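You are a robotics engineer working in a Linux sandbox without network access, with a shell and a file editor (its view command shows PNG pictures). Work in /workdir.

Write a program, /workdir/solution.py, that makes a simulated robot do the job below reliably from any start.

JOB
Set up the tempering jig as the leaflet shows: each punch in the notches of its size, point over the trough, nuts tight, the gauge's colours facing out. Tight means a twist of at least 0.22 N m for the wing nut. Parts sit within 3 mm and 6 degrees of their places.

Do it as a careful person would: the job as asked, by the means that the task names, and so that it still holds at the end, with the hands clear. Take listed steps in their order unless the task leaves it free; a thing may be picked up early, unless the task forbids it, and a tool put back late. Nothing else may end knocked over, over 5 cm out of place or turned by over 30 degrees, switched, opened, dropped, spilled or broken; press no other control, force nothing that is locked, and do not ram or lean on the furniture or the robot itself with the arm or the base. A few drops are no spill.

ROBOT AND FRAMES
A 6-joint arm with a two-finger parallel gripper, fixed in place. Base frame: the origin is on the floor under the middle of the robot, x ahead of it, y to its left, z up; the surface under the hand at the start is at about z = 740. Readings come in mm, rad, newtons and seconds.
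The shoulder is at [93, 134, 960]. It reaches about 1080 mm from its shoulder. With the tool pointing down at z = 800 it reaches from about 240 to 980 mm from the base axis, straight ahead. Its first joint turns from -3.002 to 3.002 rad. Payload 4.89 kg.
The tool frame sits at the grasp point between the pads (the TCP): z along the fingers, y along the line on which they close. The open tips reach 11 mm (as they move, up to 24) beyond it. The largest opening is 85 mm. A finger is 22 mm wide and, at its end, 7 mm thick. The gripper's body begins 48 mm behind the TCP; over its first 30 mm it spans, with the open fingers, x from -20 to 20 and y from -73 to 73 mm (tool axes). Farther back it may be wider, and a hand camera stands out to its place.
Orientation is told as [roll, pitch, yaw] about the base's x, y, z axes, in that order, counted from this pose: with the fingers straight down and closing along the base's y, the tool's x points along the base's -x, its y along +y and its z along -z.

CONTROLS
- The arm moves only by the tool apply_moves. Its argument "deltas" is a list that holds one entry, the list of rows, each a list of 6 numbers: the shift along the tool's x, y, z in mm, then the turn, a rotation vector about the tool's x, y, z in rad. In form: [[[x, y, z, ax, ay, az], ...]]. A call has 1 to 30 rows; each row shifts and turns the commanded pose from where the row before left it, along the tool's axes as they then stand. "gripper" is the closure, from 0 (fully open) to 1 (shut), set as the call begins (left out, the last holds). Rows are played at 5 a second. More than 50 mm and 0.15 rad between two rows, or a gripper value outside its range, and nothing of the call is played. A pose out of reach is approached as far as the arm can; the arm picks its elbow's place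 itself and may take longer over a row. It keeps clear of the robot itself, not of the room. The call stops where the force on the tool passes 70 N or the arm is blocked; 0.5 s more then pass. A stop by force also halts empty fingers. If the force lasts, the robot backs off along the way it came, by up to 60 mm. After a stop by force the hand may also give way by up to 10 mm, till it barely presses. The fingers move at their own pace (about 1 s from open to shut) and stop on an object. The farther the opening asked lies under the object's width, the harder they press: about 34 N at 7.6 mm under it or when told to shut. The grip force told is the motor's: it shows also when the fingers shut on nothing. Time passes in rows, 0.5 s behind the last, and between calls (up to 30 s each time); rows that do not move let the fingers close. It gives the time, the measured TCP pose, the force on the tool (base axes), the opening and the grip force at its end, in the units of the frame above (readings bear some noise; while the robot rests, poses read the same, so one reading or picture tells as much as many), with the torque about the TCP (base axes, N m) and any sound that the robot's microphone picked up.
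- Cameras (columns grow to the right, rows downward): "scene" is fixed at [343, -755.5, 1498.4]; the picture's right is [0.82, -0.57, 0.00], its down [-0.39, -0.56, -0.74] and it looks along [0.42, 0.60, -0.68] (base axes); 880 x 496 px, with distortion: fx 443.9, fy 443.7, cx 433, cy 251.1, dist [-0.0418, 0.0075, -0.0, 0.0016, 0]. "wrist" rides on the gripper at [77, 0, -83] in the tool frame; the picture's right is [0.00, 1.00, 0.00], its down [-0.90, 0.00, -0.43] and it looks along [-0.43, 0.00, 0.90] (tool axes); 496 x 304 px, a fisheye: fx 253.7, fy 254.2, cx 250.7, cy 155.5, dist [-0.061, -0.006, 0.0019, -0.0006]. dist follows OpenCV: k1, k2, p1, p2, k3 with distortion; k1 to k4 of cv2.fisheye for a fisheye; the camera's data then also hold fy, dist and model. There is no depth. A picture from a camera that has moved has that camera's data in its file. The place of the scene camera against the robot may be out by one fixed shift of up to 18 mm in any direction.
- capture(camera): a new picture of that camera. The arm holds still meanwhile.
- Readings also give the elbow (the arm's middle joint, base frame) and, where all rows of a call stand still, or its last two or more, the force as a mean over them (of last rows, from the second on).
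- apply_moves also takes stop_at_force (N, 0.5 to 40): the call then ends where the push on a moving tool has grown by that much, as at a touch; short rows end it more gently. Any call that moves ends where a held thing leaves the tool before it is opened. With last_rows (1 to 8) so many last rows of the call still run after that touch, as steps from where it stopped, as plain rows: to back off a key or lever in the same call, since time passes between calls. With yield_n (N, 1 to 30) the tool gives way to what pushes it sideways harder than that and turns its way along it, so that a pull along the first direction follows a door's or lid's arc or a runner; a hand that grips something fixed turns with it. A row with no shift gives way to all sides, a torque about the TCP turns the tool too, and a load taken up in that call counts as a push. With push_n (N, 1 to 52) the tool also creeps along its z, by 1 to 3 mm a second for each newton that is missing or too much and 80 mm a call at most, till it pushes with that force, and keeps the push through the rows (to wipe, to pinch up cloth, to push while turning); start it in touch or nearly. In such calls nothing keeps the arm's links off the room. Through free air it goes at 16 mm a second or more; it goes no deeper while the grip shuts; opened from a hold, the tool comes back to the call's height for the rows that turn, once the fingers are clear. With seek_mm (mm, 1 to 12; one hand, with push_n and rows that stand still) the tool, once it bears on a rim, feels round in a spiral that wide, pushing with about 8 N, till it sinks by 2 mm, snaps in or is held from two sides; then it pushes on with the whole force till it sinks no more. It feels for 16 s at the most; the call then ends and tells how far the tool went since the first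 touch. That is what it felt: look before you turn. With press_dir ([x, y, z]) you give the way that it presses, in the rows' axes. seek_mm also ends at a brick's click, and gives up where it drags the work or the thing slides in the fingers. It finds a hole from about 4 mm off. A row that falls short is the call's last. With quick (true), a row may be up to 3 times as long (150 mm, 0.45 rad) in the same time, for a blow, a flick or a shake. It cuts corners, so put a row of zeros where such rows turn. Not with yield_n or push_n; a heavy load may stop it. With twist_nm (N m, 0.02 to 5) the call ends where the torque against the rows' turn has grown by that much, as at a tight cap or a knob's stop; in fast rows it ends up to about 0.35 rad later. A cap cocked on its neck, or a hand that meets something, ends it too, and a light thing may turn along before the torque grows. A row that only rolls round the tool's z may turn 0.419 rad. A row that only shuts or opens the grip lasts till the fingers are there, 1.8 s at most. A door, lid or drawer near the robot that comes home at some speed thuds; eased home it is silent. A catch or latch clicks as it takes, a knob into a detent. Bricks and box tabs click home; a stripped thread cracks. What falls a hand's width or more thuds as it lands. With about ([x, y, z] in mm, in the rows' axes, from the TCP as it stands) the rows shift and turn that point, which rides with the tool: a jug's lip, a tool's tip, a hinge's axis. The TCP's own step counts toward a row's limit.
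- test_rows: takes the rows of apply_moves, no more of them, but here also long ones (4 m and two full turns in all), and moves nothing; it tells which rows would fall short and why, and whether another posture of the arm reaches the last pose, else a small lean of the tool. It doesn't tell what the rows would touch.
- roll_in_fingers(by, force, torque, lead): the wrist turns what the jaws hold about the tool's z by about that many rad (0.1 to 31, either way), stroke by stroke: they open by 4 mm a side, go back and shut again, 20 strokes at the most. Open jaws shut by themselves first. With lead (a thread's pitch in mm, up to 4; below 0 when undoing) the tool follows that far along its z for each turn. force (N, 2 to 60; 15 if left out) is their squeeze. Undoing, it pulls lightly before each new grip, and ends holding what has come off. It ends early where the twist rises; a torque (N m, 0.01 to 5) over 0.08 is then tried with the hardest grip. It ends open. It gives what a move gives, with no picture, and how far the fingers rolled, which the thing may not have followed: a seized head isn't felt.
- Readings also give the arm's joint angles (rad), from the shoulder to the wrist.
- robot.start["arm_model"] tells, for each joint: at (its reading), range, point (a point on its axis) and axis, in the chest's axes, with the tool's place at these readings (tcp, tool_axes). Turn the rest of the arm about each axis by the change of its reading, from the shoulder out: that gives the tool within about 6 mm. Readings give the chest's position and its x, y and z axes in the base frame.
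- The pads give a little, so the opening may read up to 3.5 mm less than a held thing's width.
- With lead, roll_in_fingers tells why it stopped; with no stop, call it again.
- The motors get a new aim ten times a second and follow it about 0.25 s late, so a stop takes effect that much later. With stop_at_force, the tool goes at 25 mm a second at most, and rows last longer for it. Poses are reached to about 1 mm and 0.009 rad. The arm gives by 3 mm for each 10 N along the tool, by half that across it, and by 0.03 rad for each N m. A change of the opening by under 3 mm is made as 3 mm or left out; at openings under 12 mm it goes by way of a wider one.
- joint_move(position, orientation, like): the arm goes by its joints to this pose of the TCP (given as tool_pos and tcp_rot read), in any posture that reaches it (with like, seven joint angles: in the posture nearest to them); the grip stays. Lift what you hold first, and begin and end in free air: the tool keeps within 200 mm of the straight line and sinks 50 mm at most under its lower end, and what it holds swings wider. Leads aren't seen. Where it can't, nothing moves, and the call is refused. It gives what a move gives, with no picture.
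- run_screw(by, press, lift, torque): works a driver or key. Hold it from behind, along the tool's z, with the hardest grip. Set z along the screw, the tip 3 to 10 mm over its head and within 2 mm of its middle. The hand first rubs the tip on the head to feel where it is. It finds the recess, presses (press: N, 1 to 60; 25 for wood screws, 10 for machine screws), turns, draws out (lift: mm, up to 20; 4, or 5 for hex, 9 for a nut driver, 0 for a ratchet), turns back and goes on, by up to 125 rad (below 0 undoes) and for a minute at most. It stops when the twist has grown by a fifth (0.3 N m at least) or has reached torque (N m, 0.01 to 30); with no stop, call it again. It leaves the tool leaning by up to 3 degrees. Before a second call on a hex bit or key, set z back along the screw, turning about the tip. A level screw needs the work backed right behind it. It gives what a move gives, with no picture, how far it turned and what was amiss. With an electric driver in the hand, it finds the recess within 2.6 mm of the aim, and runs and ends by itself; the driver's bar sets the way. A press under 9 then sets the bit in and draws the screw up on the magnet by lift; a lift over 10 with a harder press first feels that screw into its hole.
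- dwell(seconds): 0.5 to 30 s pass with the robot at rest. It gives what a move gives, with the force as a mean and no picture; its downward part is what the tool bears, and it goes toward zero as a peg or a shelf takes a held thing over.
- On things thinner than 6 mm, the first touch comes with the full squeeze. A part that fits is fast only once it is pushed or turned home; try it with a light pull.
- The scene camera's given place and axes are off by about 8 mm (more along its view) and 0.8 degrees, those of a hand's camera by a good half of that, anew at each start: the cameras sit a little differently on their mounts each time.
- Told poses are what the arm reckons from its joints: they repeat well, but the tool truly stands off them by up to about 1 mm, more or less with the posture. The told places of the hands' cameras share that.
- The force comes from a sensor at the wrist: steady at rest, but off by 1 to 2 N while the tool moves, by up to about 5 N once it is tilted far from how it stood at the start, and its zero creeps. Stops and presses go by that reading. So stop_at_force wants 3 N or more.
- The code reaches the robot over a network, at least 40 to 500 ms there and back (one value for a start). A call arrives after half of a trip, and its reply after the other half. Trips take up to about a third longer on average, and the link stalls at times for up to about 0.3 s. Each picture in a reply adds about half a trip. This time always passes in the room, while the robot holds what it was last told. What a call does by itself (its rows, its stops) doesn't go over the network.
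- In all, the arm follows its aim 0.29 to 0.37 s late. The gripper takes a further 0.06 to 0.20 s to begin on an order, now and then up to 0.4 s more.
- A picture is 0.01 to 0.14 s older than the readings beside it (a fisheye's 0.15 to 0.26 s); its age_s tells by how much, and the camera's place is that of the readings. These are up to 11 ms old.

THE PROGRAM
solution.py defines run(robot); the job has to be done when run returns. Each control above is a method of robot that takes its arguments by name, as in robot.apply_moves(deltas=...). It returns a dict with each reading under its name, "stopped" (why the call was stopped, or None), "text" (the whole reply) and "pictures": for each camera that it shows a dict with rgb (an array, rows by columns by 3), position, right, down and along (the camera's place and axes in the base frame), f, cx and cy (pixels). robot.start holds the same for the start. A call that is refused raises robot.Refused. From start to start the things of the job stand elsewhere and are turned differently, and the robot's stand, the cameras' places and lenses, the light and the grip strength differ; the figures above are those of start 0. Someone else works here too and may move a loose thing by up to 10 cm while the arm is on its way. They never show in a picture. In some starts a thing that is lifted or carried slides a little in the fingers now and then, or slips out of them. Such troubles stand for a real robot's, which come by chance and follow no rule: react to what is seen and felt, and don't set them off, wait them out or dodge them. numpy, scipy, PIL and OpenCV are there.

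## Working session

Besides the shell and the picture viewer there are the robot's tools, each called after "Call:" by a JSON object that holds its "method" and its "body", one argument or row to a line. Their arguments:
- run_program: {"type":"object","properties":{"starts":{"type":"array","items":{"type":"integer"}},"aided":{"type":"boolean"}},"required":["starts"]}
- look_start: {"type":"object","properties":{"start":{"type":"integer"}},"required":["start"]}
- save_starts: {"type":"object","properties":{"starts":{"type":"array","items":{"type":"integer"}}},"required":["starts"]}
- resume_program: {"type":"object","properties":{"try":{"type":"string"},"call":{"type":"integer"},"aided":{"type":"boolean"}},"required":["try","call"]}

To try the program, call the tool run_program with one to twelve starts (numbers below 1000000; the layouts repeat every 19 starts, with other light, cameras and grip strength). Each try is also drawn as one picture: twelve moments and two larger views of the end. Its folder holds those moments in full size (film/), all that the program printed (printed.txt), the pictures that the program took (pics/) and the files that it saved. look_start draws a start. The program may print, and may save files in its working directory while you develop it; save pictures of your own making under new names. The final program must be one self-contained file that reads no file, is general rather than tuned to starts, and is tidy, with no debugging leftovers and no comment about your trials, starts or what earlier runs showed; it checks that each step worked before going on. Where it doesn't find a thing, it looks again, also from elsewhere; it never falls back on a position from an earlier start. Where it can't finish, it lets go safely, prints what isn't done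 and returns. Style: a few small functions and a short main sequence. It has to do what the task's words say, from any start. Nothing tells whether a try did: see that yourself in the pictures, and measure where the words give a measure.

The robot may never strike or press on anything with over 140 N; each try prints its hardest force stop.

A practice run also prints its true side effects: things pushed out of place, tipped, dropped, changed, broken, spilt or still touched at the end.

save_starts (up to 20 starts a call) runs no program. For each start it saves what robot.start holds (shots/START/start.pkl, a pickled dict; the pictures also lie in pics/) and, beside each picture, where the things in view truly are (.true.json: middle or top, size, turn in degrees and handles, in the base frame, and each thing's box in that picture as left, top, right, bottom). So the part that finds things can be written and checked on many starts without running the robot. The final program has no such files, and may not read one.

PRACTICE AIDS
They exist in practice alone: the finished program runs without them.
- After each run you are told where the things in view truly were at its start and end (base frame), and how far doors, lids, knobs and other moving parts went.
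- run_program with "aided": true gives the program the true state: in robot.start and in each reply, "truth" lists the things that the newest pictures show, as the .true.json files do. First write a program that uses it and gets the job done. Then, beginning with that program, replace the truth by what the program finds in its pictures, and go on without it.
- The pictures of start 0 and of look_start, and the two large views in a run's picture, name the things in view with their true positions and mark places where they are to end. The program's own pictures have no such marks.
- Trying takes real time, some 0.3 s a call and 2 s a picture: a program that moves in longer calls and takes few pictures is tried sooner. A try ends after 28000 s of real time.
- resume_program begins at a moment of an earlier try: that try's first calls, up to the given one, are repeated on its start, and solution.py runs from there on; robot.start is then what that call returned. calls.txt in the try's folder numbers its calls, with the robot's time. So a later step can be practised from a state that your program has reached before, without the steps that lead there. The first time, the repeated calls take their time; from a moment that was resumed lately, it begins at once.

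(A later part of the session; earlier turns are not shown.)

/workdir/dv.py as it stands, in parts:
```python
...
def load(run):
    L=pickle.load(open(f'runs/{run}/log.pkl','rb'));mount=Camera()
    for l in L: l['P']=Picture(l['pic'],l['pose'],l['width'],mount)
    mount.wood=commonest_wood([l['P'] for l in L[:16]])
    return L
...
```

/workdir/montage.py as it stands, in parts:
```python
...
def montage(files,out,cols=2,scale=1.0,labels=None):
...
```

Call:
{"method": "run_program", "body": {
  "starts": [100,101,102,103,104,105,106,107,108,109,110,111]
}}

```text
start 100: the program ran to its end; ended at 1783 s after 852 calls; force stops 0; side effects: none; picture: runs/031_start100/film.png
truly, at the start (base frame, mm): tempering jig base middle [695.0, -155.0, 784.0], turned -90.0 degrees; firebrick strip middle [746.0, 82.0, 748.0], turned 167.0 degrees; copper comb middle [523.0, 13.0, 749.0], turned 87.0 degrees; steel comb middle [690.0, 155.0, 757.0], turned -5.0 degrees; quench trough middle [840.0, -145.0, 748.0], turned -90.0 degrees; small hardened punch middle [790.0, -415.0, 748.0], turned 102.0 degrees; medium hardened punch middle [589.0, -458.0, 749.0], turned -96.0 degrees; large hardened punch middle [709.0, -427.0, 751.0], turned -97.0 degrees; large hardened punch middle [517.0, -636.0, 751.0], turned -137.0 degrees; medium hardened punch middle [841.0, -371.0, 749.0], turned -86.0 degrees; small hardened punch middle [470.0, -195.0, 748.0], turned 140.0 degrees; clamp bar middle [690.0, 202.0, 751.0], turned -1.0 degrees; spacer sleeve middle [646.0, -334.0, 762.0], turned 76.0 degrees; brass collar middle [540.0, -518.0, 744.0], turned -61.0 degrees; spacer sleeve middle [664.0, -509.0, 762.0], turned -12.0 degrees; brass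 collar middle [655.0, -426.0, 744.0], turned 45.0 degrees
truly, at the end (base frame, mm): tempering jig base middle [695.0, -155.0, 784.0], turned -90.0 degrees; firebrick strip middle [752.0, -155.0, 758.0], turned -90.0 degrees; copper comb middle [752.0, -154.0, 775.0], turned 90.0 degrees; steel comb middle [708.0, -154.0, 767.0], turned 90.0 degrees; quench trough middle [653.0, -155.0, 758.0], turned 90.0 degrees; small hardened punch middle [722.0, -59.0, 785.0], turned 180.0 degrees; medium hardened punch middle [719.0, -212.0, 783.0], turned 180.0 degrees; large hardened punch middle [716.0, -174.0, 782.0], turned 180.0 degrees; large hardened punch middle [716.0, -135.0, 782.0], turned -180.0 degrees; medium hardened punch middle [719.0, -98.0, 783.0], turned -180.0 degrees; small hardened punch middle [722.0, -250.0, 785.0], turned -180.0 degrees; clamp bar middle [725.0, -156.0, 804.0], turned -90.0 degrees; spacer sleeve middle [725.0, -289.0, 772.0], turned -41.0 degrees; brass collar middle [725.0, -289.0, 806.0], turned 179.0 degrees; spacer sleeve middle [725.0, -20.0, 772.0], turned 37.0 degrees; brass collar middle [725.0, -20.0, 806.0], turned -68.0 degrees
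A wing nut is tight at 0.49 N m.
A wing nut is tight at 0.54 N m.
The jig is set up.

start 101: the program ran to its end; ended at 1815 s after 851 calls; force stops 0; side effects: none; picture: runs/031_start101/film.png
truly, at the start (base frame, mm): tempering jig base middle [695.0, -5.0, 784.0], turned -90.0 degrees; firebrick strip middle [679.0, 172.0, 748.0], turned 1.0 degrees; copper comb middle [830.0, 489.0, 749.0], turned -6.0 degrees; steel comb middle [706.0, 263.0, 757.0], turned 175.0 degrees; quench trough middle [840.0, 5.0, 748.0], turned -90.0 degrees; small hardened punch middle [797.0, -259.0, 748.0], turned -87.0 degrees; medium hardened punch middle [548.0, 36.0, 749.0], turned -95.0 degrees; large hardened punch middle [722.0, -253.0, 751.0], turned -92.0 degrees; large hardened punch middle [388.0, -376.0, 751.0], turned -178.0 degrees; medium hardened punch middle [908.0, -282.0, 749.0], turned -173.0 degrees; small hardened punch middle [648.0, -268.0, 748.0], turned 60.0 degrees; clamp bar middle [773.0, 351.0, 751.0], turned 0.0 degrees; spacer sleeve middle [786.0, -505.0, 762.0], turned 98.0 degrees; brass collar middle [510.0, -123.0, 744.0], turned -20.0 degrees; spacer sleeve middle [401.0, -217.0, 762.0], turned 136.0 degrees; brass collar middle [527.0, -427.0, 744.0], turned -124.0 degrees
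truly, at the end (base frame, mm): tempering jig base middle [695.0, -5.0, 784.0], turned -90.0 degrees; firebrick strip middle [753.0, -5.0, 758.0], turned 90.0 degrees; copper comb middle [753.0, -4.0, 775.0], turned 90.0 degrees; steel comb middle [709.0, -4.0, 767.0], turned -90.0 degrees; quench trough middle [654.0, -4.0, 758.0], turned 90.0 degrees; small hardened punch middle [722.0, 91.0, 785.0], turned -180.0 degrees; medium hardened punch middle [719.0, -61.0, 783.0], turned -180.0 degrees; large hardened punch middle [717.0, 15.0, 782.0], turned -180.0 degrees; large hardened punch middle [717.0, -23.0, 782.0], turned -180.0 degrees; medium hardened punch middle [719.0, 53.0, 783.0], turned 180.0 degrees; small hardened punch middle [722.0, -100.0, 785.0], turned -180.0 degrees; clamp bar middle [726.0, -4.0, 804.0], turned -90.0 degrees; spacer sleeve middle [726.0, 131.0, 772.0], turned 157.0 degrees; brass collar middle [725.0, -139.0, 806.0], turned 113.0 degrees; spacer sleeve middle [725.0, -139.0, 772.0], turned 22.0 degrees; brass collar middle [725.0, 131.0, 806.0], turned 67.0 degrees
Working on the nut: a move was cut short.
The nut has dropped out of the fingers.
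A wing nut is tight at 0.49 N m.
Working on the nut: a move was cut short.
The nut has dropped out of the fingers.
A wing nut is tight at 0.52 N m.
The jig is set up.

start 102: the program ran to its end; ended at 1841 s after 917 calls; force stops 0; side effects: none; picture: runs/031_start102/film.png
truly, at the start (base frame, mm): tempering jig base middle [645.0, -155.0, 784.0], turned -90.0 degrees; firebrick strip middle [584.0, 36.0, 748.0], turned -2.0 degrees; copper comb middle [562.0, 102.0, 749.0], turned 8.0 degrees; steel comb middle [715.0, 182.0, 757.0], turned -16.0 degrees; quench trough middle [794.0, -132.0, 748.0], turned -87.0 degrees; small hardened punch middle [967.0, -424.0, 748.0], turned -25.0 degrees; medium hardened punch middle [396.0, -561.0, 749.0], turned -162.0 degrees; large hardened punch middle [539.0, -397.0, 751.0], turned 87.0 degrees; large hardened punch middle [584.0, -425.0, 751.0], turned -88.0 degrees; medium hardened punch middle [802.0, -386.0, 749.0], turned -93.0 degrees; small hardened punch middle [657.0, -409.0, 748.0], turned 60.0 degrees; clamp bar middle [699.0, 367.0, 751.0], turned 174.0 degrees; spacer sleeve middle [438.0, -385.0, 762.0], turned -16.0 degrees; brass collar middle [484.0, -335.0, 744.0], turned 6.0 degrees; spacer sleeve middle [744.0, -462.0, 762.0], turned 130.0 degrees; brass collar middle [666.0, -504.0, 744.0], turned 124.0 degrees
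truly, at the end (base frame, mm): tempering jig base middle [645.0, -155.0, 784.0], turned -90.0 degrees; firebrick strip middle [702.0, -155.0, 758.0], turned 90.0 degrees; copper comb middle [702.0, -155.0, 775.0], turned 90.0 degrees; steel comb middle [658.0, -155.0, 767.0], turned 90.0 degrees; quench trough middle [603.0, -155.0, 758.0], turned 90.0 degrees; small hardened punch middle [671.0, -60.0, 785.0], turned -180.0 degrees; medium hardened punch middle [669.0, -213.0, 783.0], turned -180.0 degrees; large hardened punch middle [667.0, -175.0, 782.0], turned 180.0 degrees; large hardened punch middle [667.0, -136.0, 782.0], turned 180.0 degrees; medium hardened punch middle [669.0, -98.0, 783.0], turned 180.0 degrees; small hardened punch middle [672.0, -251.0, 785.0], turned -180.0 degrees; clamp bar middle [676.0, -155.0, 804.0], turned -90.0 degrees; spacer sleeve middle [675.0, -290.0, 772.0], turned 111.0 degrees; brass collar middle [675.0, -290.0, 806.0], turned -9.0 degrees; spacer sleeve middle [675.0, -19.0, 772.0], turned 139.0 degrees; brass collar middle [676.0, -20.0, 806.0], turned 48.0 degrees
Working on the trough: the trough does not sit in its place.
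Working on the trough: the trough does not sit in its place.
A wing nut is tight at 0.60 N m.
A wing nut is tight at 0.51 N m.
The jig is set up.

start 103: the program ran to its end; ended at 1938 s after 867 calls; force stops 0; side effects: none; picture: runs/031_start103/film.png
truly, at the start (base frame, mm): tempering jig base middle [595.0, -155.0, 784.0], turned -90.0 degrees; firebrick strip middle [615.0, 35.0, 748.0], turned 5.0 degrees; copper comb middle [633.0, 99.0, 749.0], turned -2.0 degrees; steel comb middle [668.0, 146.0, 757.0], turned -2.0 degrees; quench trough middle [740.0, -145.0, 748.0], turned -90.0 degrees; small hardened punch middle [692.0, -410.0, 748.0], turned -88.0 degrees; medium hardened punch middle [396.0, -19.0, 749.0], turned 98.0 degrees; large hardened punch middle [388.0, -577.0, 751.0], turned -167.0 degrees; large hardened punch middle [422.0, -371.0, 751.0], turned 101.0 degrees; medium hardened punch middle [752.0, -346.0, 749.0], turned -91.0 degrees; small hardened punch middle [545.0, -368.0, 748.0], turned -3.0 degrees; clamp bar middle [673.0, 203.0, 751.0], turned 4.0 degrees; spacer sleeve middle [548.0, -533.0, 762.0], turned 73.0 degrees; brass collar middle [735.0, -470.0, 744.0], turned -3.0 degrees; spacer sleeve middle [860.0, -456.0, 762.0], turned -30.0 degrees; brass collar middle [351.0, -449.0, 744.0], turned -24.0 degrees
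truly, at the end (base frame, mm): tempering jig base middle [595.0, -155.0, 784.0], turned -90.0 degrees; copper comb middle [653.0, -156.0, 775.0], turned -90.0 degrees; steel comb middle [608.0, -156.0, 767.0], turned -90.0 degrees; quench trough middle [553.0, -156.0, 758.0], turned 90.0 degrees; small hardened punch middle [622.0, -60.0, 785.0], turned -180.0 degrees; medium hardened punch middle [619.0, -213.0, 783.0], turned 180.0 degrees; large hardened punch middle [617.0, -137.0, 782.0], turned -180.0 degrees; large hardened punch middle [617.0, -175.0, 782.0], turned 180.0 degrees; medium hardened punch middle [619.0, -98.0, 783.0], turned -180.0 degrees; small hardened punch middle [622.0, -251.0, 785.0], turned -180.0 degrees; clamp bar middle [625.0, -156.0, 804.0], turned 90.0 degrees; spacer sleeve middle [625.0, -290.0, 772.0], turned -166.0 degrees; brass collar middle [625.0, -20.0, 806.0], turned -31.0 degrees; spacer sleeve middle [625.0, -20.0, 772.0], turned -142.0 degrees; brass collar middle [625.0, -291.0, 806.0], turned -112.0 degrees; heat cover middle [666.0, -155.0, 811.0], turned 90.0 degrees
A wing nut is tight at 0.46 N m.
A wing nut is tight at 0.52 N m.
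The jig is set up.

start 104: the program ran to its end; ended at 2124 s after 904 calls; force stops 0; side effects: none; picture: runs/031_start104/film.png
truly, at the start (base frame, mm): tempering jig base middle [595.0, -205.0, 784.0], turned -90.0 degrees; firebrick strip middle [638.0, -2.0, 748.0], turned 9.0 degrees; copper comb middle [563.0, 318.0, 749.0], turned -17.0 degrees; steel comb middle [630.0, 76.0, 757.0], turned 2.0 degrees; quench trough middle [737.0, -231.0, 748.0], turned -90.0 degrees; small hardened punch middle [297.0, -249.0, 748.0], turned -179.0 degrees; medium hardened punch middle [513.0, -504.0, 749.0], turned 94.0 degrees; large hardened punch middle [850.0, -544.0, 751.0], turned 104.0 degrees; large hardened punch middle [670.0, -431.0, 751.0], turned 47.0 degrees; medium hardened punch middle [755.0, -455.0, 749.0], turned -88.0 degrees; small hardened punch middle [419.0, -360.0, 748.0], turned -67.0 degrees; clamp bar middle [645.0, 146.0, 751.0], turned 1.0 degrees; spacer sleeve middle [582.0, -627.0, 762.0], turned 55.0 degrees; brass collar middle [500.0, -612.0, 744.0], turned -90.0 degrees; spacer sleeve middle [470.0, -673.0, 762.0], turned 109.0 degrees; brass collar middle [268.0, -564.0, 744.0], turned 116.0 degrees
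truly, at the end (base frame, mm): tempering jig base middle [595.0, -205.0, 784.0], turned -90.0 degrees; firebrick strip middle [652.0, -206.0, 758.0], turned 90.0 degrees; copper comb middle [653.0, -206.0, 775.0], turned -90.0 degrees; steel comb middle [608.0, -206.0, 767.0], turned 90.0 degrees; quench trough middle [553.0, -206.0, 758.0], turned 90.0 degrees; small hardened punch middle [622.0, -301.0, 785.0], turned -180.0 degrees; medium hardened punch middle [619.0, -263.0, 783.0], turned -180.0 degrees; large hardened punch middle [617.0, -187.0, 782.0], turned 180.0 degrees; large hardened punch middle [617.0, -225.0, 782.0], turned 180.0 degrees; medium hardened punch middle [619.0, -149.0, 783.0], turned 180.0 degrees; small hardened punch middle [621.0, -111.0, 785.0], turned 180.0 degrees; clamp bar middle [626.0, -207.0, 804.0], turned 90.0 degrees; spacer sleeve middle [625.0, -71.0, 772.0], turned -48.0 degrees; brass collar middle [626.0, -71.0, 806.0], turned -76.0 degrees; spacer sleeve middle [625.0, -341.0, 772.0], turned -131.0 degrees; brass collar middle [625.0, -341.0, 806.0], turned 146.0 degrees
Working on the trough: the trough could not be got hold of.
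A wing nut is tight at 0.63 N m.
A wing nut is tight at 0.53 N m.
The jig is set up.

start 105: the program ran to its end; ended at 2555 s after 1009 calls; force stops 0; side effects: none; picture: runs/031_start105/film.png
truly, at the start (base frame, mm): tempering jig base middle [695.0, -205.0, 784.0], turned -90.0 degrees; firebrick strip middle [528.0, -19.0, 748.0], turned 85.0 degrees; copper comb middle [745.0, 15.0, 749.0], turned -173.0 degrees; steel comb middle [831.0, 80.0, 757.0], turned -9.0 degrees; quench trough middle [840.0, -195.0, 748.0], turned -90.0 degrees; small hardened punch middle [785.0, -448.0, 748.0], turned -92.0 degrees; medium hardened punch middle [458.0, -213.0, 749.0], turned 74.0 degrees; large hardened punch middle [563.0, -449.0, 751.0], turned 86.0 degrees; large hardened punch middle [379.0, -511.0, 751.0], turned -86.0 degrees; medium hardened punch middle [831.0, -447.0, 749.0], turned 87.0 degrees; small hardened punch middle [667.0, -499.0, 748.0], turned 31.0 degrees; clamp bar middle [655.0, 135.0, 751.0], turned 2.0 degrees; spacer sleeve middle [506.0, -495.0, 762.0], turned -148.0 degrees; brass collar middle [829.0, -685.0, 744.0], turned 91.0 degrees; spacer sleeve middle [617.0, -409.0, 762.0], turned 43.0 degrees; brass collar middle [459.0, -652.0, 744.0], turned 88.0 degrees
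truly, at the end (base frame, mm): tempering jig base middle [695.0, -205.0, 784.0], turned -90.0 degrees; copper comb middle [753.0, -205.0, 775.0], turned -90.0 degrees; steel comb middle [708.0, -205.0, 767.0], turned -90.0 degrees; quench trough middle [654.0, -205.0, 758.0], turned -90.0 degrees; small hardened punch middle [722.0, -110.0, 785.0], turned 180.0 degrees; medium hardened punch middle [719.0, -262.0, 783.0], turned -180.0 degrees; large hardened punch middle [717.0, -186.0, 782.0], turned 180.0 degrees; large hardened punch middle [717.0, -224.0, 782.0], turned -180.0 degrees; medium hardened punch middle [719.0, -148.0, 783.0], turned -180.0 degrees; small hardened punch middle [722.0, -300.0, 785.0], turned -180.0 degrees; clamp bar middle [726.0, -206.0, 804.0], turned 90.0 degrees; spacer sleeve middle [725.0, -340.0, 772.0], turned -23.0 degrees; brass collar middle [725.0, -71.0, 806.0], turned 133.0 degrees; spacer sleeve middle [725.0, -71.0, 772.0], turned 140.0 degrees; brass collar middle [726.0, -340.0, 806.0], turned 104.0 degrees; heat cover middle [767.0, -206.0, 811.0], turned 90.0 degrees
Working on the nut: the nut could not be got hold of.
A wing nut is tight at 0.55 N m.
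A wing nut is tight at 0.46 N m.
The jig is set up.

start 106: the program ran to its end; ended at 1838 s after 907 calls; force stops 0; side effects: none; picture: runs/031_start106/film.png
truly, at the start (base frame, mm): tempering jig base middle [645.0, -105.0, 784.0], turned -90.0 degrees; firebrick strip middle [641.0, 85.0, 748.0], turned 5.0 degrees; copper comb middle [682.0, 160.0, 749.0], turned 3.0 degrees; steel comb middle [652.0, 211.0, 757.0], turned -1.0 degrees; quench trough middle [790.0, -95.0, 748.0], turned -90.0 degrees; small hardened punch middle [761.0, -381.0, 748.0], turned -84.0 degrees; medium hardened punch middle [438.0, -232.0, 749.0], turned 57.0 degrees; large hardened punch middle [689.0, -360.0, 751.0], turned -89.0 degrees; large hardened punch middle [584.0, -402.0, 751.0], turned -79.0 degrees; medium hardened punch middle [875.0, -386.0, 749.0], turned 128.0 degrees; small hardened punch middle [640.0, -399.0, 748.0], turned -85.0 degrees; clamp bar middle [742.0, 256.0, 751.0], turned 0.0 degrees; spacer sleeve middle [846.0, -520.0, 762.0], turned 29.0 degrees; brass collar middle [812.0, -285.0, 744.0], turned -84.0 degrees; spacer sleeve middle [486.0, -370.0, 762.0], turned 19.0 degrees; brass collar middle [359.0, -359.0, 744.0], turned 90.0 degrees
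truly, at the end (base frame, mm): tempering jig base middle [645.0, -105.0, 784.0], turned -90.0 degrees; firebrick strip middle [702.0, -106.0, 758.0], turned 90.0 degrees; copper comb middle [702.0, -105.0, 775.0], turned 90.0 degrees; steel comb middle [658.0, -105.0, 767.0], turned 90.0 degrees; quench trough middle [603.0, -105.0, 758.0], turned -90.0 degrees; small hardened punch middle [672.0, -10.0, 785.0], turned 180.0 degrees; medium hardened punch middle [669.0, -163.0, 783.0], turned -180.0 degrees; large hardened punch middle [666.0, -86.0, 782.0], turned 180.0 degrees; large hardened punch middle [666.0, -125.0, 782.0], turned -180.0 degrees; medium hardened punch middle [669.0, -48.0, 783.0], turned 180.0 degrees; small hardened punch middle [672.0, -201.0, 785.0], turned 180.0 degrees; clamp bar middle [676.0, -105.0, 804.0], turned -90.0 degrees; spacer sleeve middle [675.0, 29.0, 772.0], turned -8.0 degrees; brass collar middle [675.0, 29.0, 806.0], turned -130.0 degrees; spacer sleeve middle [674.0, -240.0, 772.0], turned 157.0 degrees; brass collar middle [674.0, -240.0, 806.0], turned 31.0 degrees
Working on the nut: a move was cut short.
The nut has dropped out of the fingers.
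Working on the nut: the nut could not be got hold of.
Working on the nut: the nut slipped.
The nut has dropped out of the fingers.
A wing nut is tight at 0.58 N m.
A wing nut is tight at 0.50 N m.
The jig is set up.

start 107: the program ran to its end; ended at 1985 s after 939 calls; force stops 0; side effects: none; picture: runs/031_start107/film.png
truly, at the start (base frame, mm): tempering jig base middle [695.0, -55.0, 784.0], turned -90.0 degrees; firebrick strip middle [667.0, 145.0, 748.0], turned -2.0 degrees; copper comb middle [622.0, 422.0, 749.0], turned -171.0 degrees; steel comb middle [645.0, 213.0, 757.0], turned -169.0 degrees; quench trough middle [840.0, -45.0, 748.0], turned -90.0 degrees; small hardened punch middle [611.0, -301.0, 748.0], turned -69.0 degrees; medium hardened punch middle [541.0, -345.0, 749.0], turned 95.0 degrees; large hardened punch middle [741.0, -328.0, 751.0], turned -86.0 degrees; large hardened punch middle [913.0, -462.0, 751.0], turned 7.0 degrees; medium hardened punch middle [937.0, -327.0, 749.0], turned -145.0 degrees; small hardened punch middle [511.0, 45.0, 748.0], turned -171.0 degrees; clamp bar middle [738.0, 286.0, 751.0], turned -1.0 degrees; spacer sleeve middle [558.0, -459.0, 762.0], turned -106.0 degrees; brass collar middle [543.0, -586.0, 744.0], turned -39.0 degrees; spacer sleeve middle [392.0, -376.0, 762.0], turned 61.0 degrees; brass collar middle [552.0, -208.0, 744.0], turned -137.0 degrees
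truly, at the end (base frame, mm): tempering jig base middle [695.0, -55.0, 784.0], turned -90.0 degrees; copper comb middle [752.0, -55.0, 775.0], turned -90.0 degrees; steel comb middle [708.0, -55.0, 767.0], turned 90.0 degrees; quench trough middle [653.0, -54.0, 758.0], turned 90.0 degrees; small hardened punch middle [722.0, 41.0, 785.0], turned 180.0 degrees; medium hardened punch middle [720.0, -111.0, 783.0], turned 180.0 degrees; large hardened punch middle [717.0, -74.0, 782.0], turned -180.0 degrees; large hardened punch middle [717.0, -35.0, 782.0], turned -180.0 degrees; medium hardened punch middle [719.0, 3.0, 783.0], turned -180.0 degrees; small hardened punch middle [722.0, -150.0, 785.0], turned -180.0 degrees; clamp bar middle [725.0, -54.0, 804.0], turned -90.0 degrees; spacer sleeve middle [725.0, 81.0, 772.0], turned -66.0 degrees; brass collar middle [725.0, 80.0, 806.0], turned -22.0 degrees; spacer sleeve middle [725.0, -189.0, 772.0], turned 178.0 degrees; brass collar middle [725.0, -189.0, 806.0], turned -68.0 degrees; heat cover middle [766.0, -54.0, 811.0], turned -90.0 degrees
Working on the brick: the brick could not be got hold of.
Working on the steel comb: a move was cut short.
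The steel comb has dropped out of the fingers.
A wing nut is tight at 0.46 N m.
A wing nut is tight at 0.51 N m.
The jig is set up.

start 108: the program ran to its end; ended at 1967 s after 875 calls; force stops 0; side effects: none; picture: runs/031_start108/film.png
truly, at the start (base frame, mm): tempering jig base middle [645.0, -155.0, 784.0], turned -90.0 degrees; firebrick strip middle [503.0, 42.0, 748.0], turned 2.0 degrees; copper comb middle [640.0, 89.0, 749.0], turned -4.0 degrees; steel comb middle [668.0, 134.0, 757.0], turned -179.0 degrees; quench trough middle [801.0, -156.0, 748.0], turned -87.0 degrees; small hardened punch middle [742.0, -388.0, 748.0], turned -91.0 degrees; medium hardened punch middle [528.0, -430.0, 749.0], turned -84.0 degrees; large hardened punch middle [657.0, -410.0, 751.0], turned -62.0 degrees; large hardened punch middle [576.0, -391.0, 751.0], turned -95.0 degrees; medium hardened punch middle [794.0, -424.0, 749.0], turned 110.0 degrees; small hardened punch middle [396.0, -227.0, 748.0], turned 167.0 degrees; clamp bar middle [688.0, 193.0, 751.0], turned -7.0 degrees; spacer sleeve middle [853.0, -655.0, 762.0], turned -150.0 degrees; brass collar middle [534.0, -573.0, 744.0], turned 125.0 degrees; spacer sleeve middle [478.0, -421.0, 762.0], turned 134.0 degrees; brass collar middle [414.0, -285.0, 744.0], turned -130.0 degrees
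truly, at the end (base frame, mm): tempering jig base middle [645.0, -155.0, 784.0], turned -90.0 degrees; copper comb middle [702.0, -154.0, 775.0], turned -90.0 degrees; steel comb middle [658.0, -155.0, 767.0], turned -90.0 degrees; quench trough middle [603.0, -155.0, 758.0], turned 90.0 degrees; small hardened punch middle [672.0, -60.0, 785.0], turned 180.0 degrees; medium hardened punch middle [670.0, -212.0, 783.0], turned -179.0 degrees; large hardened punch middle [666.0, -136.0, 782.0], turned -180.0 degrees; large hardened punch middle [667.0, -174.0, 782.0], turned -180.0 degrees; medium hardened punch middle [669.0, -98.0, 783.0], turned -179.0 degrees; small hardened punch middle [672.0, -250.0, 785.0], turned -180.0 degrees; clamp bar middle [675.0, -156.0, 804.0], turned -90.0 degrees; spacer sleeve middle [675.0, -19.0, 772.0], turned 167.0 degrees; brass collar middle [675.0, -21.0, 806.0], turned -11.0 degrees; spacer sleeve middle [676.0, -290.0, 772.0], turned -91.0 degrees; brass collar middle [675.0, -291.0, 806.0], turned 96.0 degrees; heat cover middle [716.0, -156.0, 811.0], turned 90.0 degrees
A wing nut is tight at 0.49 N m.
A wing nut is tight at 0.47 N m.
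The jig is set up.

start 109: the program ran to its end; ended at 1952 s after 843 calls; force stops 0; side effects: none; picture: runs/031_start109/film.png
truly, at the start (base frame, mm): tempering jig base middle [645.0, -155.0, 784.0], turned -90.0 degrees; firebrick strip middle [595.0, 43.0, 748.0], turned -6.0 degrees; copper comb middle [713.0, 102.0, 749.0], turned 1.0 degrees; steel comb middle [654.0, 143.0, 757.0], turned 4.0 degrees; quench trough middle [796.0, -96.0, 748.0], turned -87.0 degrees; small hardened punch middle [771.0, -416.0, 748.0], turned -110.0 degrees; medium hardened punch middle [561.0, -461.0, 749.0], turned -81.0 degrees; large hardened punch middle [693.0, -420.0, 751.0], turned -81.0 degrees; large hardened punch middle [504.0, -650.0, 751.0], turned -96.0 degrees; medium hardened punch middle [922.0, -453.0, 749.0], turned -46.0 degrees; small hardened punch middle [421.0, -408.0, 748.0], turned 56.0 degrees; clamp bar middle [750.0, 194.0, 751.0], turned 2.0 degrees; spacer sleeve middle [368.0, -515.0, 762.0], turned 38.0 degrees; brass collar middle [410.0, -180.0, 744.0], turned 80.0 degrees; spacer sleeve middle [830.0, -649.0, 762.0], turned 38.0 degrees; brass collar middle [641.0, -338.0, 744.0], turned 45.0 degrees
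truly, at the end (base frame, mm): tempering jig base middle [645.0, -155.0, 784.0], turned -90.0 degrees; copper comb middle [702.0, -155.0, 775.0], turned -90.0 degrees; steel comb middle [658.0, -155.0, 767.0], turned 90.0 degrees; quench trough middle [602.0, -155.0, 758.0], turned 90.0 degrees; small hardened punch middle [672.0, -60.0, 785.0], turned 180.0 degrees; medium hardened punch middle [669.0, -213.0, 783.0], turned -180.0 degrees; large hardened punch middle [666.0, -175.0, 782.0], turned 180.0 degrees; large hardened punch middle [667.0, -136.0, 782.0], turned 180.0 degrees; medium hardened punch middle [669.0, -98.0, 783.0], turned 179.0 degrees; small hardened punch middle [672.0, -251.0, 785.0], turned 180.0 degrees; clamp bar middle [675.0, -154.0, 804.0], turned 90.0 degrees; spacer sleeve middle [675.0, -291.0, 772.0], turned -155.0 degrees; brass collar middle [675.0, -289.0, 806.0], turned -85.0 degrees; spacer sleeve middle [674.0, -20.0, 772.0], turned 3.0 degrees; brass collar middle [675.0, -20.0, 806.0], turned -137.0 degrees; heat cover middle [716.0, -155.0, 811.0], turned 90.0 degrees
Working on the copper comb: the copper comb could not be got hold of.
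A wing nut is tight at 0.51 N m.
A wing nut is tight at 0.51 N m.
The jig is set up.

start 110: the program ran to its end; ended at 2071 s after 943 calls; force stops 0; side effects: none; picture: runs/031_start110/film.png
truly, at the start (base frame, mm): tempering jig base middle [645.0, -155.0, 784.0], turned -90.0 degrees; firebrick strip middle [618.0, 40.0, 748.0], turned -6.0 degrees; copper comb middle [427.0, 48.0, 749.0], turned 99.0 degrees; steel comb middle [727.0, 125.0, 757.0], turned 162.0 degrees; quench trough middle [790.0, -131.0, 748.0], turned -91.0 degrees; small hardened punch middle [493.0, -432.0, 748.0], turned -10.0 degrees; medium hardened punch middle [430.0, -153.0, 749.0], turned 114.0 degrees; large hardened punch middle [689.0, -410.0, 751.0], turned -89.0 degrees; large hardened punch middle [427.0, -290.0, 751.0], turned 152.0 degrees; medium hardened punch middle [931.0, -489.0, 749.0], turned 77.0 degrees; small hardened punch middle [581.0, -380.0, 748.0], turned -4.0 degrees; clamp bar middle [679.0, 204.0, 751.0], turned -1.0 degrees; spacer sleeve middle [687.0, -533.0, 762.0], turned -39.0 degrees; brass collar middle [802.0, -315.0, 744.0], turned -162.0 degrees; spacer sleeve middle [464.0, -644.0, 762.0], turned -69.0 degrees; brass collar middle [842.0, -469.0, 744.0], turned -149.0 degrees
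truly, at the end (base frame, mm): tempering jig base middle [645.0, -155.0, 784.0], turned -90.0 degrees; firebrick strip middle [702.0, -155.0, 758.0], turned 90.0 degrees; copper comb middle [702.0, -155.0, 775.0], turned 90.0 degrees; steel comb middle [658.0, -155.0, 767.0], turned 90.0 degrees; quench trough middle [603.0, -155.0, 758.0], turned 90.0 degrees; small hardened punch middle [672.0, -250.0, 785.0], turned -180.0 degrees; medium hardened punch middle [670.0, -212.0, 783.0], turned -179.0 degrees; large hardened punch middle [667.0, -136.0, 782.0], turned -180.0 degrees; large hardened punch middle [667.0, -174.0, 782.0], turned -180.0 degrees; medium hardened punch middle [669.0, -97.0, 783.0], turned -180.0 degrees; small hardened punch middle [672.0, -60.0, 785.0], turned -180.0 degrees; clamp bar middle [675.0, -156.0, 804.0], turned -90.0 degrees; spacer sleeve middle [675.0, -20.0, 772.0], turned 6.0 degrees; brass collar middle [675.0, -290.0, 806.0], turned 158.0 degrees; brass collar middle [675.0, -21.0, 806.0], turned -24.0 degrees; heat cover middle [718.0, -156.0, 811.0], turned -90.0 degrees
Working on the trough: a move was cut short.
The trough has dropped out of the fingers.
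Working on the sleeve: a move was cut short.
The sleeve has dropped out of the fingers.
A wing nut is tight at 0.47 N m.
A wing nut is tight at 0.53 N m.
Working on the cover: a move was cut short.
The cover has dropped out of the fingers.
The jig is set up.

start 111: the program ran to its end; ended at 1857 s after 853 calls; force stops 0; side effects: none; picture: runs/031_start111/film.png
truly, at the start (base frame, mm): tempering jig base middle [695.0, -55.0, 784.0], turned -90.0 degrees; firebrick strip middle [726.0, 141.0, 748.0], turned 173.0 degrees; copper comb middle [730.0, 198.0, 749.0], turned -3.0 degrees; steel comb middle [707.0, 283.0, 757.0], turned -14.0 degrees; quench trough middle [840.0, -45.0, 748.0], turned -90.0 degrees; small hardened punch middle [794.0, -320.0, 748.0], turned -90.0 degrees; medium hardened punch middle [508.0, -285.0, 749.0], turned -95.0 degrees; large hardened punch middle [436.0, -439.0, 751.0], turned -173.0 degrees; large hardened punch middle [430.0, -211.0, 751.0], turned -115.0 degrees; medium hardened punch middle [844.0, -239.0, 749.0], turned -79.0 degrees; small hardened punch middle [541.0, -101.0, 748.0], turned -104.0 degrees; clamp bar middle [765.0, 457.0, 751.0], turned -163.0 degrees; spacer sleeve middle [679.0, -306.0, 762.0], turned 139.0 degrees; brass collar middle [914.0, -420.0, 744.0], turned 115.0 degrees; spacer sleeve middle [550.0, -421.0, 762.0], turned 70.0 degrees; brass collar middle [617.0, -351.0, 744.0], turned -10.0 degrees
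truly, at the end (base frame, mm): tempering jig base middle [695.0, -55.0, 784.0], turned -90.0 degrees; copper comb middle [752.0, -55.0, 775.0], turned -90.0 degrees; steel comb middle [708.0, -55.0, 767.0], turned -90.0 degrees; quench trough middle [654.0, -56.0, 758.0], turned 90.0 degrees; small hardened punch middle [722.0, 40.0, 785.0], turned -180.0 degrees; medium hardened punch middle [720.0, -112.0, 783.0], turned -179.0 degrees; large hardened punch middle [717.0, -36.0, 782.0], turned -180.0 degrees; large hardened punch middle [717.0, -74.0, 782.0], turned 180.0 degrees; medium hardened punch middle [719.0, 2.0, 783.0], turned -179.0 degrees; small hardened punch middle [721.0, -150.0, 785.0], turned -179.0 degrees; clamp bar middle [726.0, -56.0, 804.0], turned -90.0 degrees; spacer sleeve middle [725.0, 80.0, 772.0], turned -68.0 degrees; brass collar middle [725.0, 79.0, 806.0], turned 41.0 degrees; spacer sleeve middle [726.0, -190.0, 772.0], turned -172.0 degrees; brass collar middle [726.0, -190.0, 806.0], turned -99.0 degrees; heat cover middle [768.0, -56.0, 811.0], turned -90.0 degrees
A wing nut is tight at 0.62 N m.
A wing nut is tight at 0.47 N m.
The jig is set up.
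```

```bash
cd /workdir; ls runs/031_start100/pics | tail -8; ls runs/031_start100/pics | wc -l; ls runs/031_start100/film; tail -5 runs/031_start100/calls.txt; cat montage.py; ls start0/pics
```

```text
900_wrist.json
900_wrist.png
906_wrist.json
906_wrist.png
908_wrist.json
908_wrist.png
910_wrist.json
910_wrist.png
440
00_0s.png
01_34s.png
02_130s.png
03_192s.png
04_282s.png
05_405s.png
06_619s.png
07_858s.png
08_1066s.png
09_1248s.png
10_1537s.png
11_1783s.png
848 1775.8 s apply_moves
849 1776.0 s capture
850 1780.6 s apply_moves
851 1780.8 s capture
852 1782.7 s apply_moves
import sys,cv2,numpy as np
def montage(files,out,cols=2,scale=1.0,labels=None):
    ims=[cv2.imread(f) if isinstance(f,str) else f for f in files]
    ims=[cv2.resize(i,None,fx=scale,fy=scale,interpolation=cv2.INTER_CUBIC if scale>1 else cv2.INTER_AREA) for i in ims]
    h=max(i.shape[0] for i in ims);w=max(i.shape[1] for i in ims)
    rows=(len(ims)+cols-1)//cols
    M=np.zeros((rows*h,cols*w,3),np.uint8)
    for k,i in enumerate(ims):
        r,c=divmod(k,cols);M[r*h:r*h+i.shape[0],c*w:c*w+i.shape[1]]=i
        l=labels[k] if labels else (files[k][-28:] if isinstance(files[k],str) else str(k))
        cv2.putText(M,str(l),(c*w+4,r*h+14),0,0.45,(0,255,255),1)
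    cv2.imwrite(out,M)
if __name__=='__main__':
    montage(sys.argv[4:],sys.argv[1],int(sys.argv[2]),float(sys.argv[3]))
000_scene.json
000_scene.png
000_wrist.json
000_wrist.png
```

View /workdir/runs/031_start110/film.png

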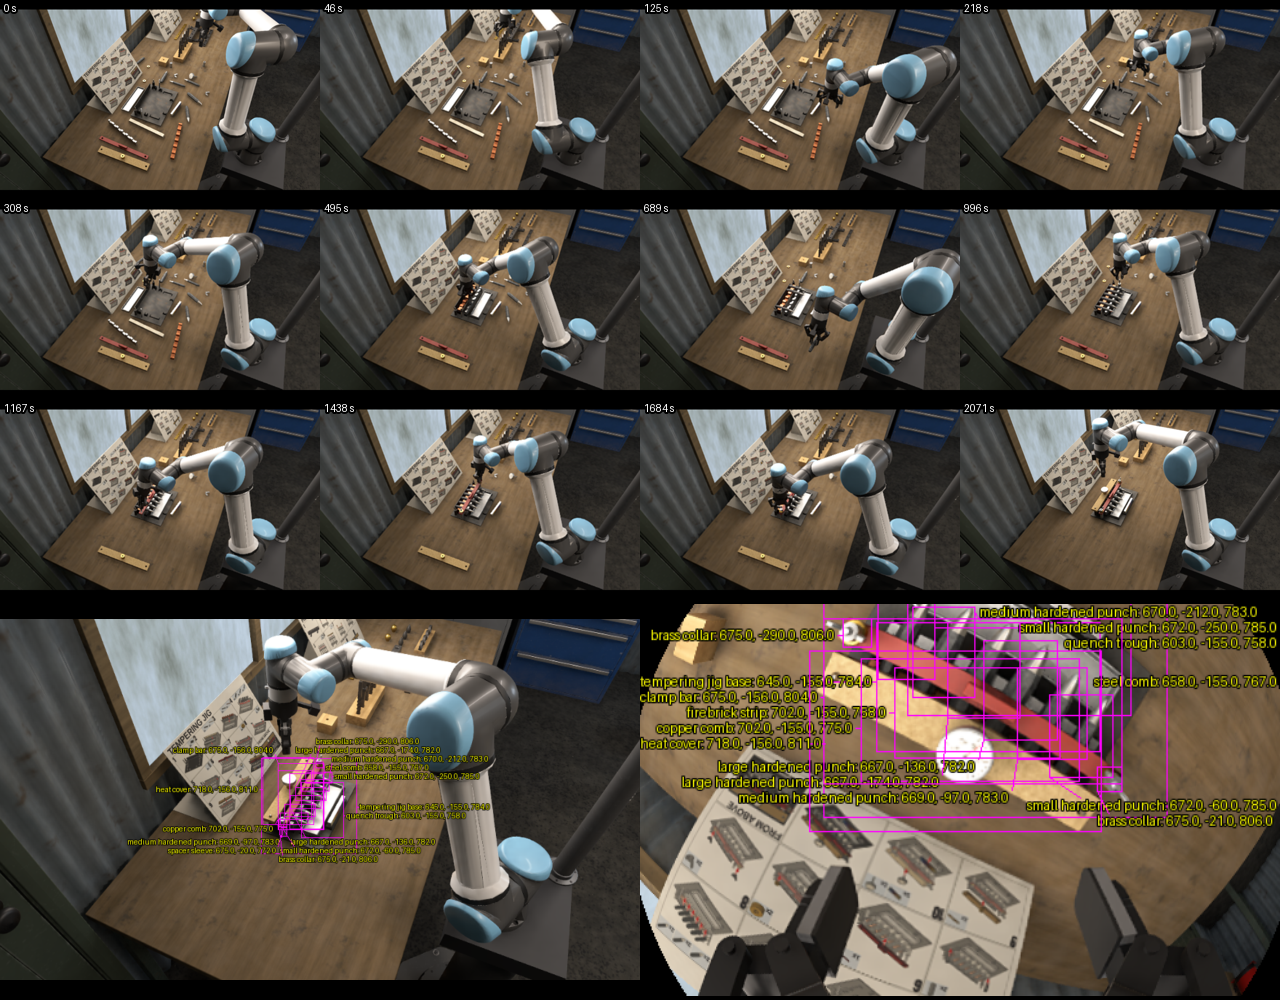

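```bash
cd /workdir; cat runs/031_start100/pics/910_wrist.json | head -c 900; echo; cat > t41.py <<'E'
import sys,json,glob,re,cv2,numpy as np
from montage import montage
JIGS={5:(695,-155),6:(695,-5),7:(645,-155),8:(595,-155),9:(595,-205),10:(695,-205),11:(645,-105),12:(695,-55),13:(645,-155),14:(645,-155),15:(645,-155),16:(695,-55)}
def jig(s):
    for f in glob.glob(f'shots/{s%19}/pics/*.true.json'):
        t=json.load(open(f))
        for x in (t if isinstance(t,list) else t['things']):
            if 'jig base' in x['name']: return np.array(x['centre'][:2])
def proj(c,p):
    l=(np.array(p,float)-c['position'])@np.array([c['right'],c['down'],c['along']]).T;o=np.hypot(*l[:2]);a=np.arctan2(o,l[2])
    a*=np.polyval(np.r_[c['dist'][::-1],1],a*a);return l[:2]/o*a*c['f']+(c['cx'],c['cy'])
def crop(f,c,p,k,w,h):
    im=cv2.imread(f);u=proj(c,p);im=np.clip(255*(im/255.)**(1/1.2),0,255).astype(np.uint8)
    return cv2.warpAffine(im,np.float32([[k,0,w/2-k*u[0]],[0,k,h/2-k*u[1]]]),(w,h),flags=cv2.INTER_CUBIC)
if __name__=='__main__':
  ims=[];lab=[]
  for run in sorted(glob.glob(sys.argv[1])):
    s=int(run.split('start')[1]);J=jig(s);g=np.r_[J+(-93,0),764]
    fs=sorted(glob.glob(run+'/pics/*_wrist.png'),key=lambda f:int(f.split('/')[-1].split('_')[0]))
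    C=[json.load(open(f[:-3]+'json')) for f in fs]
    def ok(c):
        d=np.array(c['position'])-g;u=proj(c,g);return np.linalg.norm(d)<260 and d[0]<-0.3*np.linalg.norm(d) and 100<u[0]<400 and 40<u[1]<250
    i=max(i for i,c in enumerate(C) if ok(c));ims.append(crop(fs[i],C[i],g,1.7,440,300));lab.append(f'{s} gauge from outside, pic -{len(fs)-i}')
    ims.append(crop(fs[-1],C[-1],np.r_[J+(60,0),820],1.0,440,300));lab.append(f'{s} last')
  montage(ims,'tmp/a.png',4,1,lab)
E
python t41.py 'runs/031_*'
```

```text
{"position": [702.1, -191.5, 968.7], "right": [-0.5012, 0.8653, 0.0001], "down": [0.7788, 0.451, 0.4361], "along": [0.3773, 0.2186, -0.8999], "f": 253.7, "cx": 250.7, "cy": 155.5, "fy": 254.2, "dist": [-0.061, -0.006, 0.0019, -0.0006], "model": "fisheye", "age_s": 0.238}
```

View /workdir/tmp/a.png

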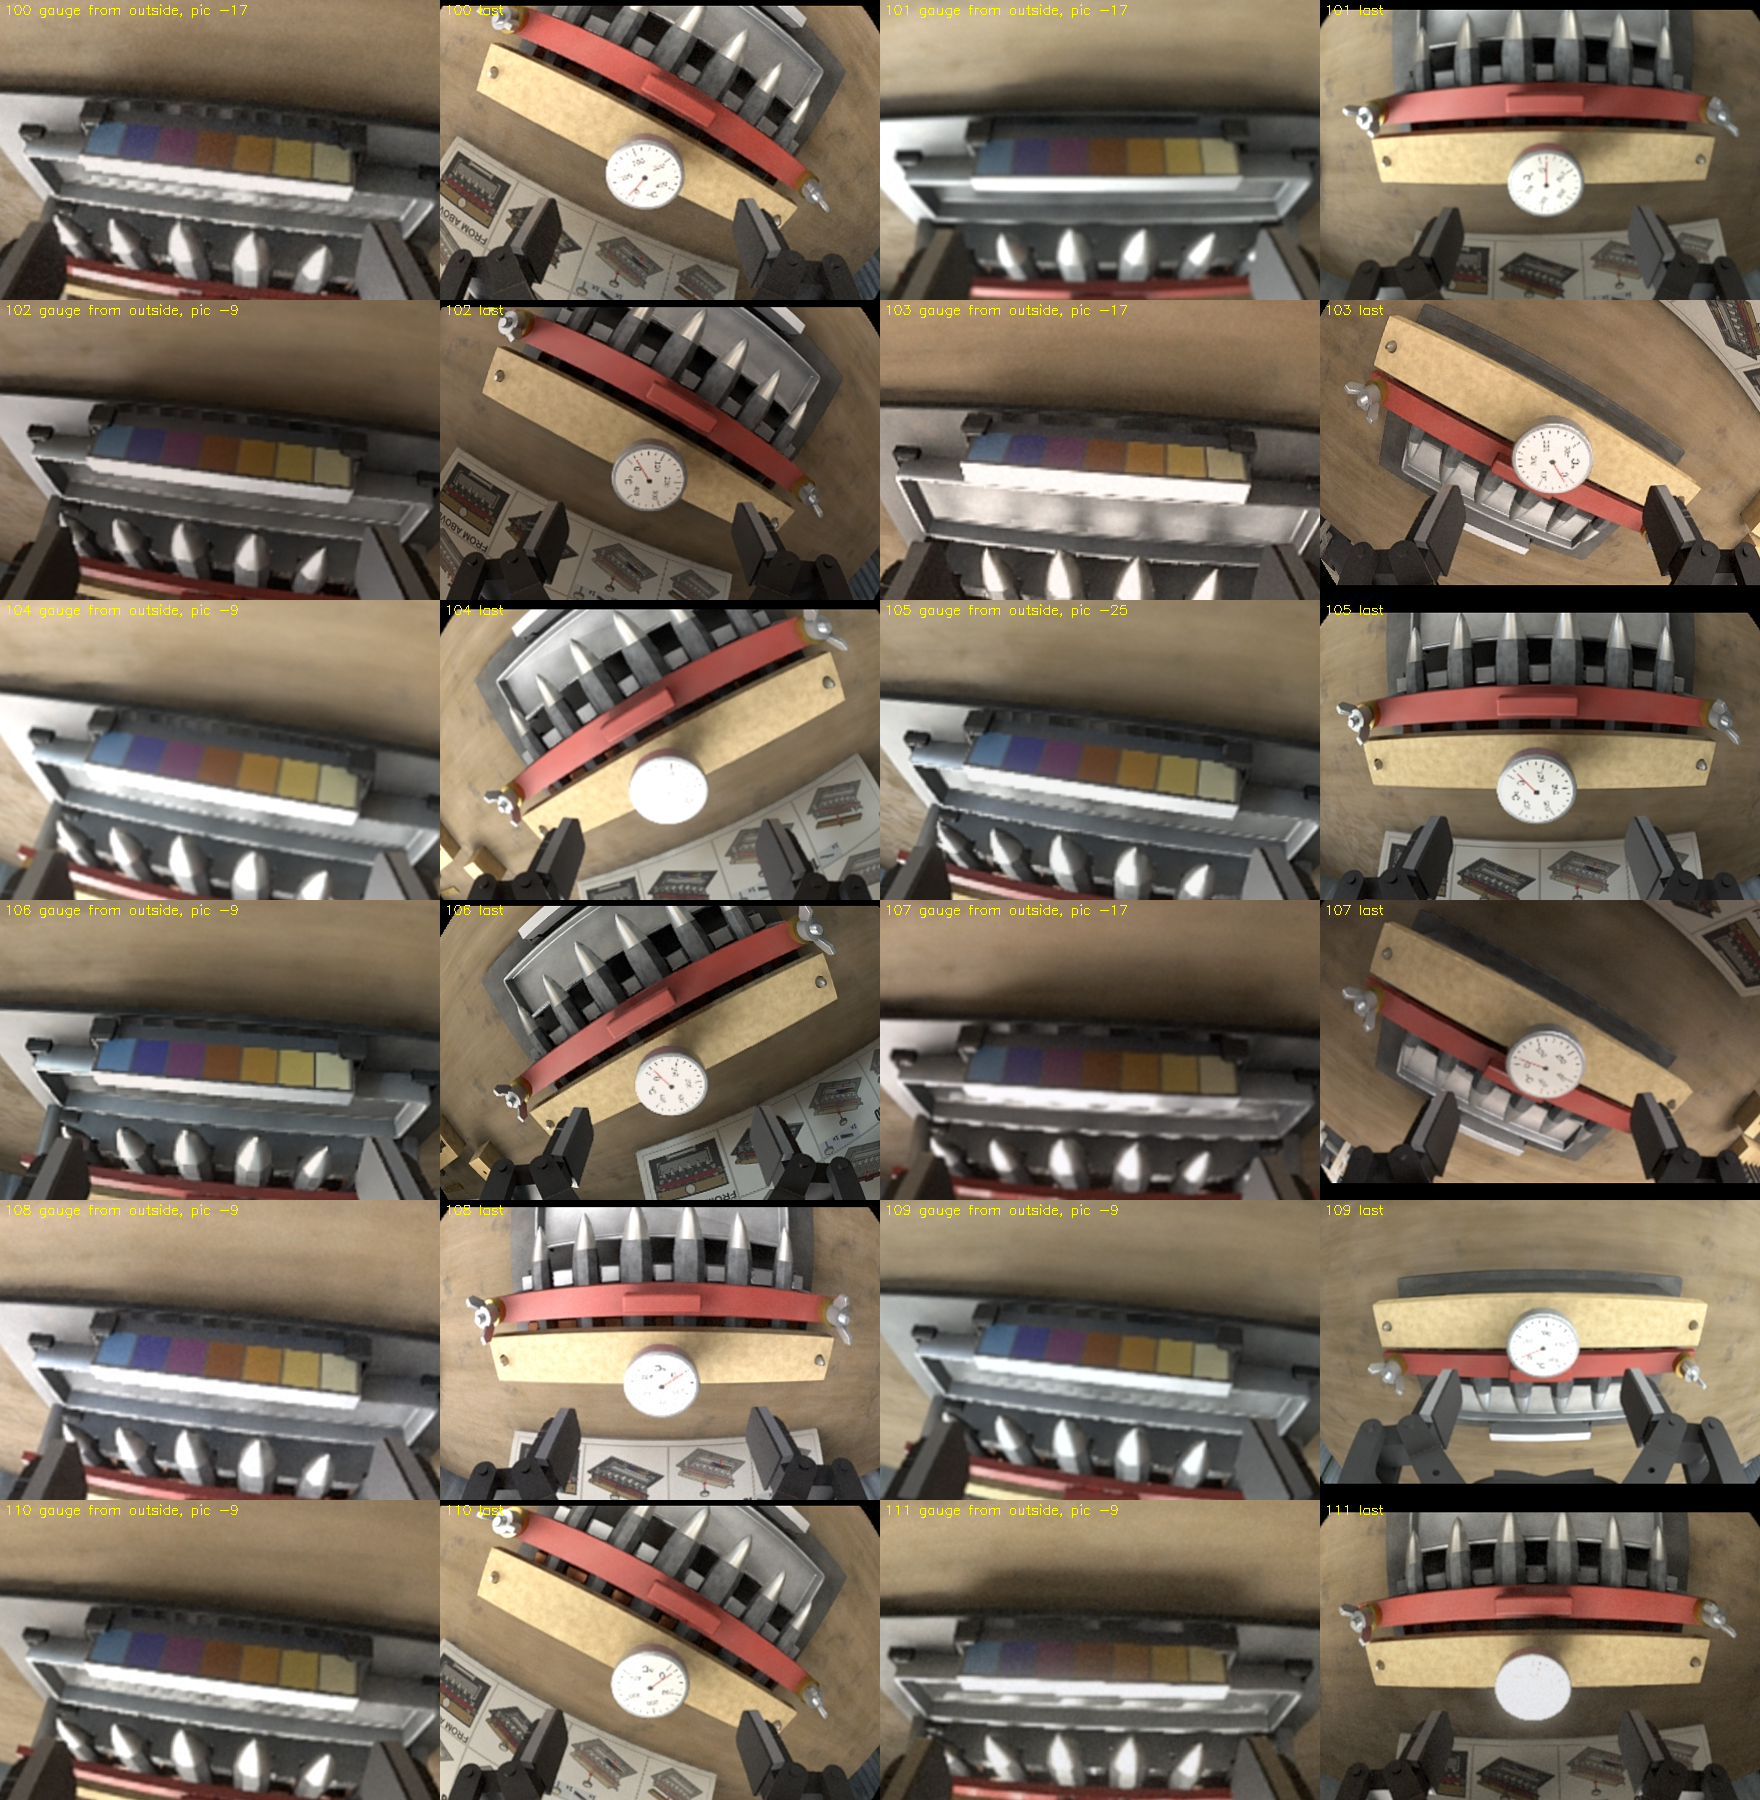

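```bash
cd /workdir; cat > t42.py <<'E'
import sys,json,glob,cv2,numpy as np
from montage import montage
run=sys.argv[1]
fs=sorted(glob.glob(f'runs/{run}/pics/*_wrist.png'),key=lambda f:int(f.split('/')[-1].split('_')[0]))
if len(sys.argv)==4 and sys.argv[2]=='list':
    for i,f in enumerate(fs[:int(sys.argv[3])]): print(i,f.split('/')[-1][:-10],json.load(open(f[:-3]+'json'))['position'],end=' | ')
else:
    I=list(eval(sys.argv[2]));montage([np.clip(255*(cv2.imread(fs[i])/255.)**(1/1.3),0,255).astype(np.uint8) for i in I],'tmp/a.png',4,0.95,I)
E
python t42.py 031_start102 list 90 | tr '|' '\n' | tail -48 | paste - - - | cut -c1-200
```

```text
 43 105 [491.8, -316.6, 949.6] 	 44 107 [457.3, -444.4, 949.4] 	 45 110 [761.0, -671.5, 910.4] 
 46 112 [736.7, -567.4, 878.8] 	 47 114 [841.2, -536.3, 901.7] 	 48 117 [792.1, -283.6, 916.5] 
 49 119 [685.0, -311.8, 916.2] 	 50 121 [713.8, -419.7, 915.9] 	 51 124 [725.1, -563.8, 935.8] 
 52 126 [696.5, -442.7, 902.3] 	 53 128 [824.9, -385.4, 916.5] 	 54 131 [852.7, -507.5, 964.0] 
 55 135 [824.7, -237.5, 909.2] 	 56 138 [824.5, -237.1, 853.9] 	 57 141 [824.5, -237.1, 854.0] 
 58 146 [576.2, -49.8, 882.0] 	 59 152 [576.7, -49.1, 922.0] 	 60 154 [602.4, -67.0, 946.9] 
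 61 157 [514.7, -156.2, 946.6] 	 62 159 [541.8, -155.7, 1002.7] 	 63 161 [644.5, -258.3, 1002.9] 
 64 163 [643.9, -52.0, 1003.1] 	 65 166 [748.0, -155.2, 1003.0] 	 66 169 [603.0, -262.4, 918.0] 
 67 172 [603.4, -262.1, 863.5] 	 68 175 [603.3, -262.0, 863.5] 	 69 180 [601.6, -45.0, 873.5] 
 70 186 [603.0, -42.0, 912.7] 	 71 189 [602.8, -66.9, 946.9] 	 72 191 [514.4, -155.8, 946.1] 
 73 193 [541.0, -156.1, 1002.7] 	 74 195 [644.7, -258.4, 1002.6] 	 75 197 [645.0, -52.1, 1002.1] 
 76 200 [747.6, -154.3, 1002.8] 	 77 202 [604.4, -47.9, 915.3] 	 78 205 [603.1, -47.2, 860.6] 
 79 208 [603.2, -48.0, 860.6] 	 80 213 [602.6, -258.7, 878.6] 	 81 222 [603.5, -256.4, 916.7] 
 82 225 [601.8, -243.5, 947.0] 	 83 227 [514.1, -155.4, 947.0] 	 84 229 [473.0, 38.8, 908.7] 
 85 232 [472.3, 39.9, 853.1] 	 86 235 [472.3, 39.9, 853.2] 	 87 240 [703.5, -266.1, 897.7] 
 88 246 [703.1, -266.7, 917.6] 	 89 248 [702.1, -244.1, 947.4] 	 
```

```bash
cd /workdir; python t42.py 031_start102 '[55,56,57,58,59,60,61,62,66,68,69,70,71,72,77,79,80,81,82,83]'
```

```text
(no output)
```

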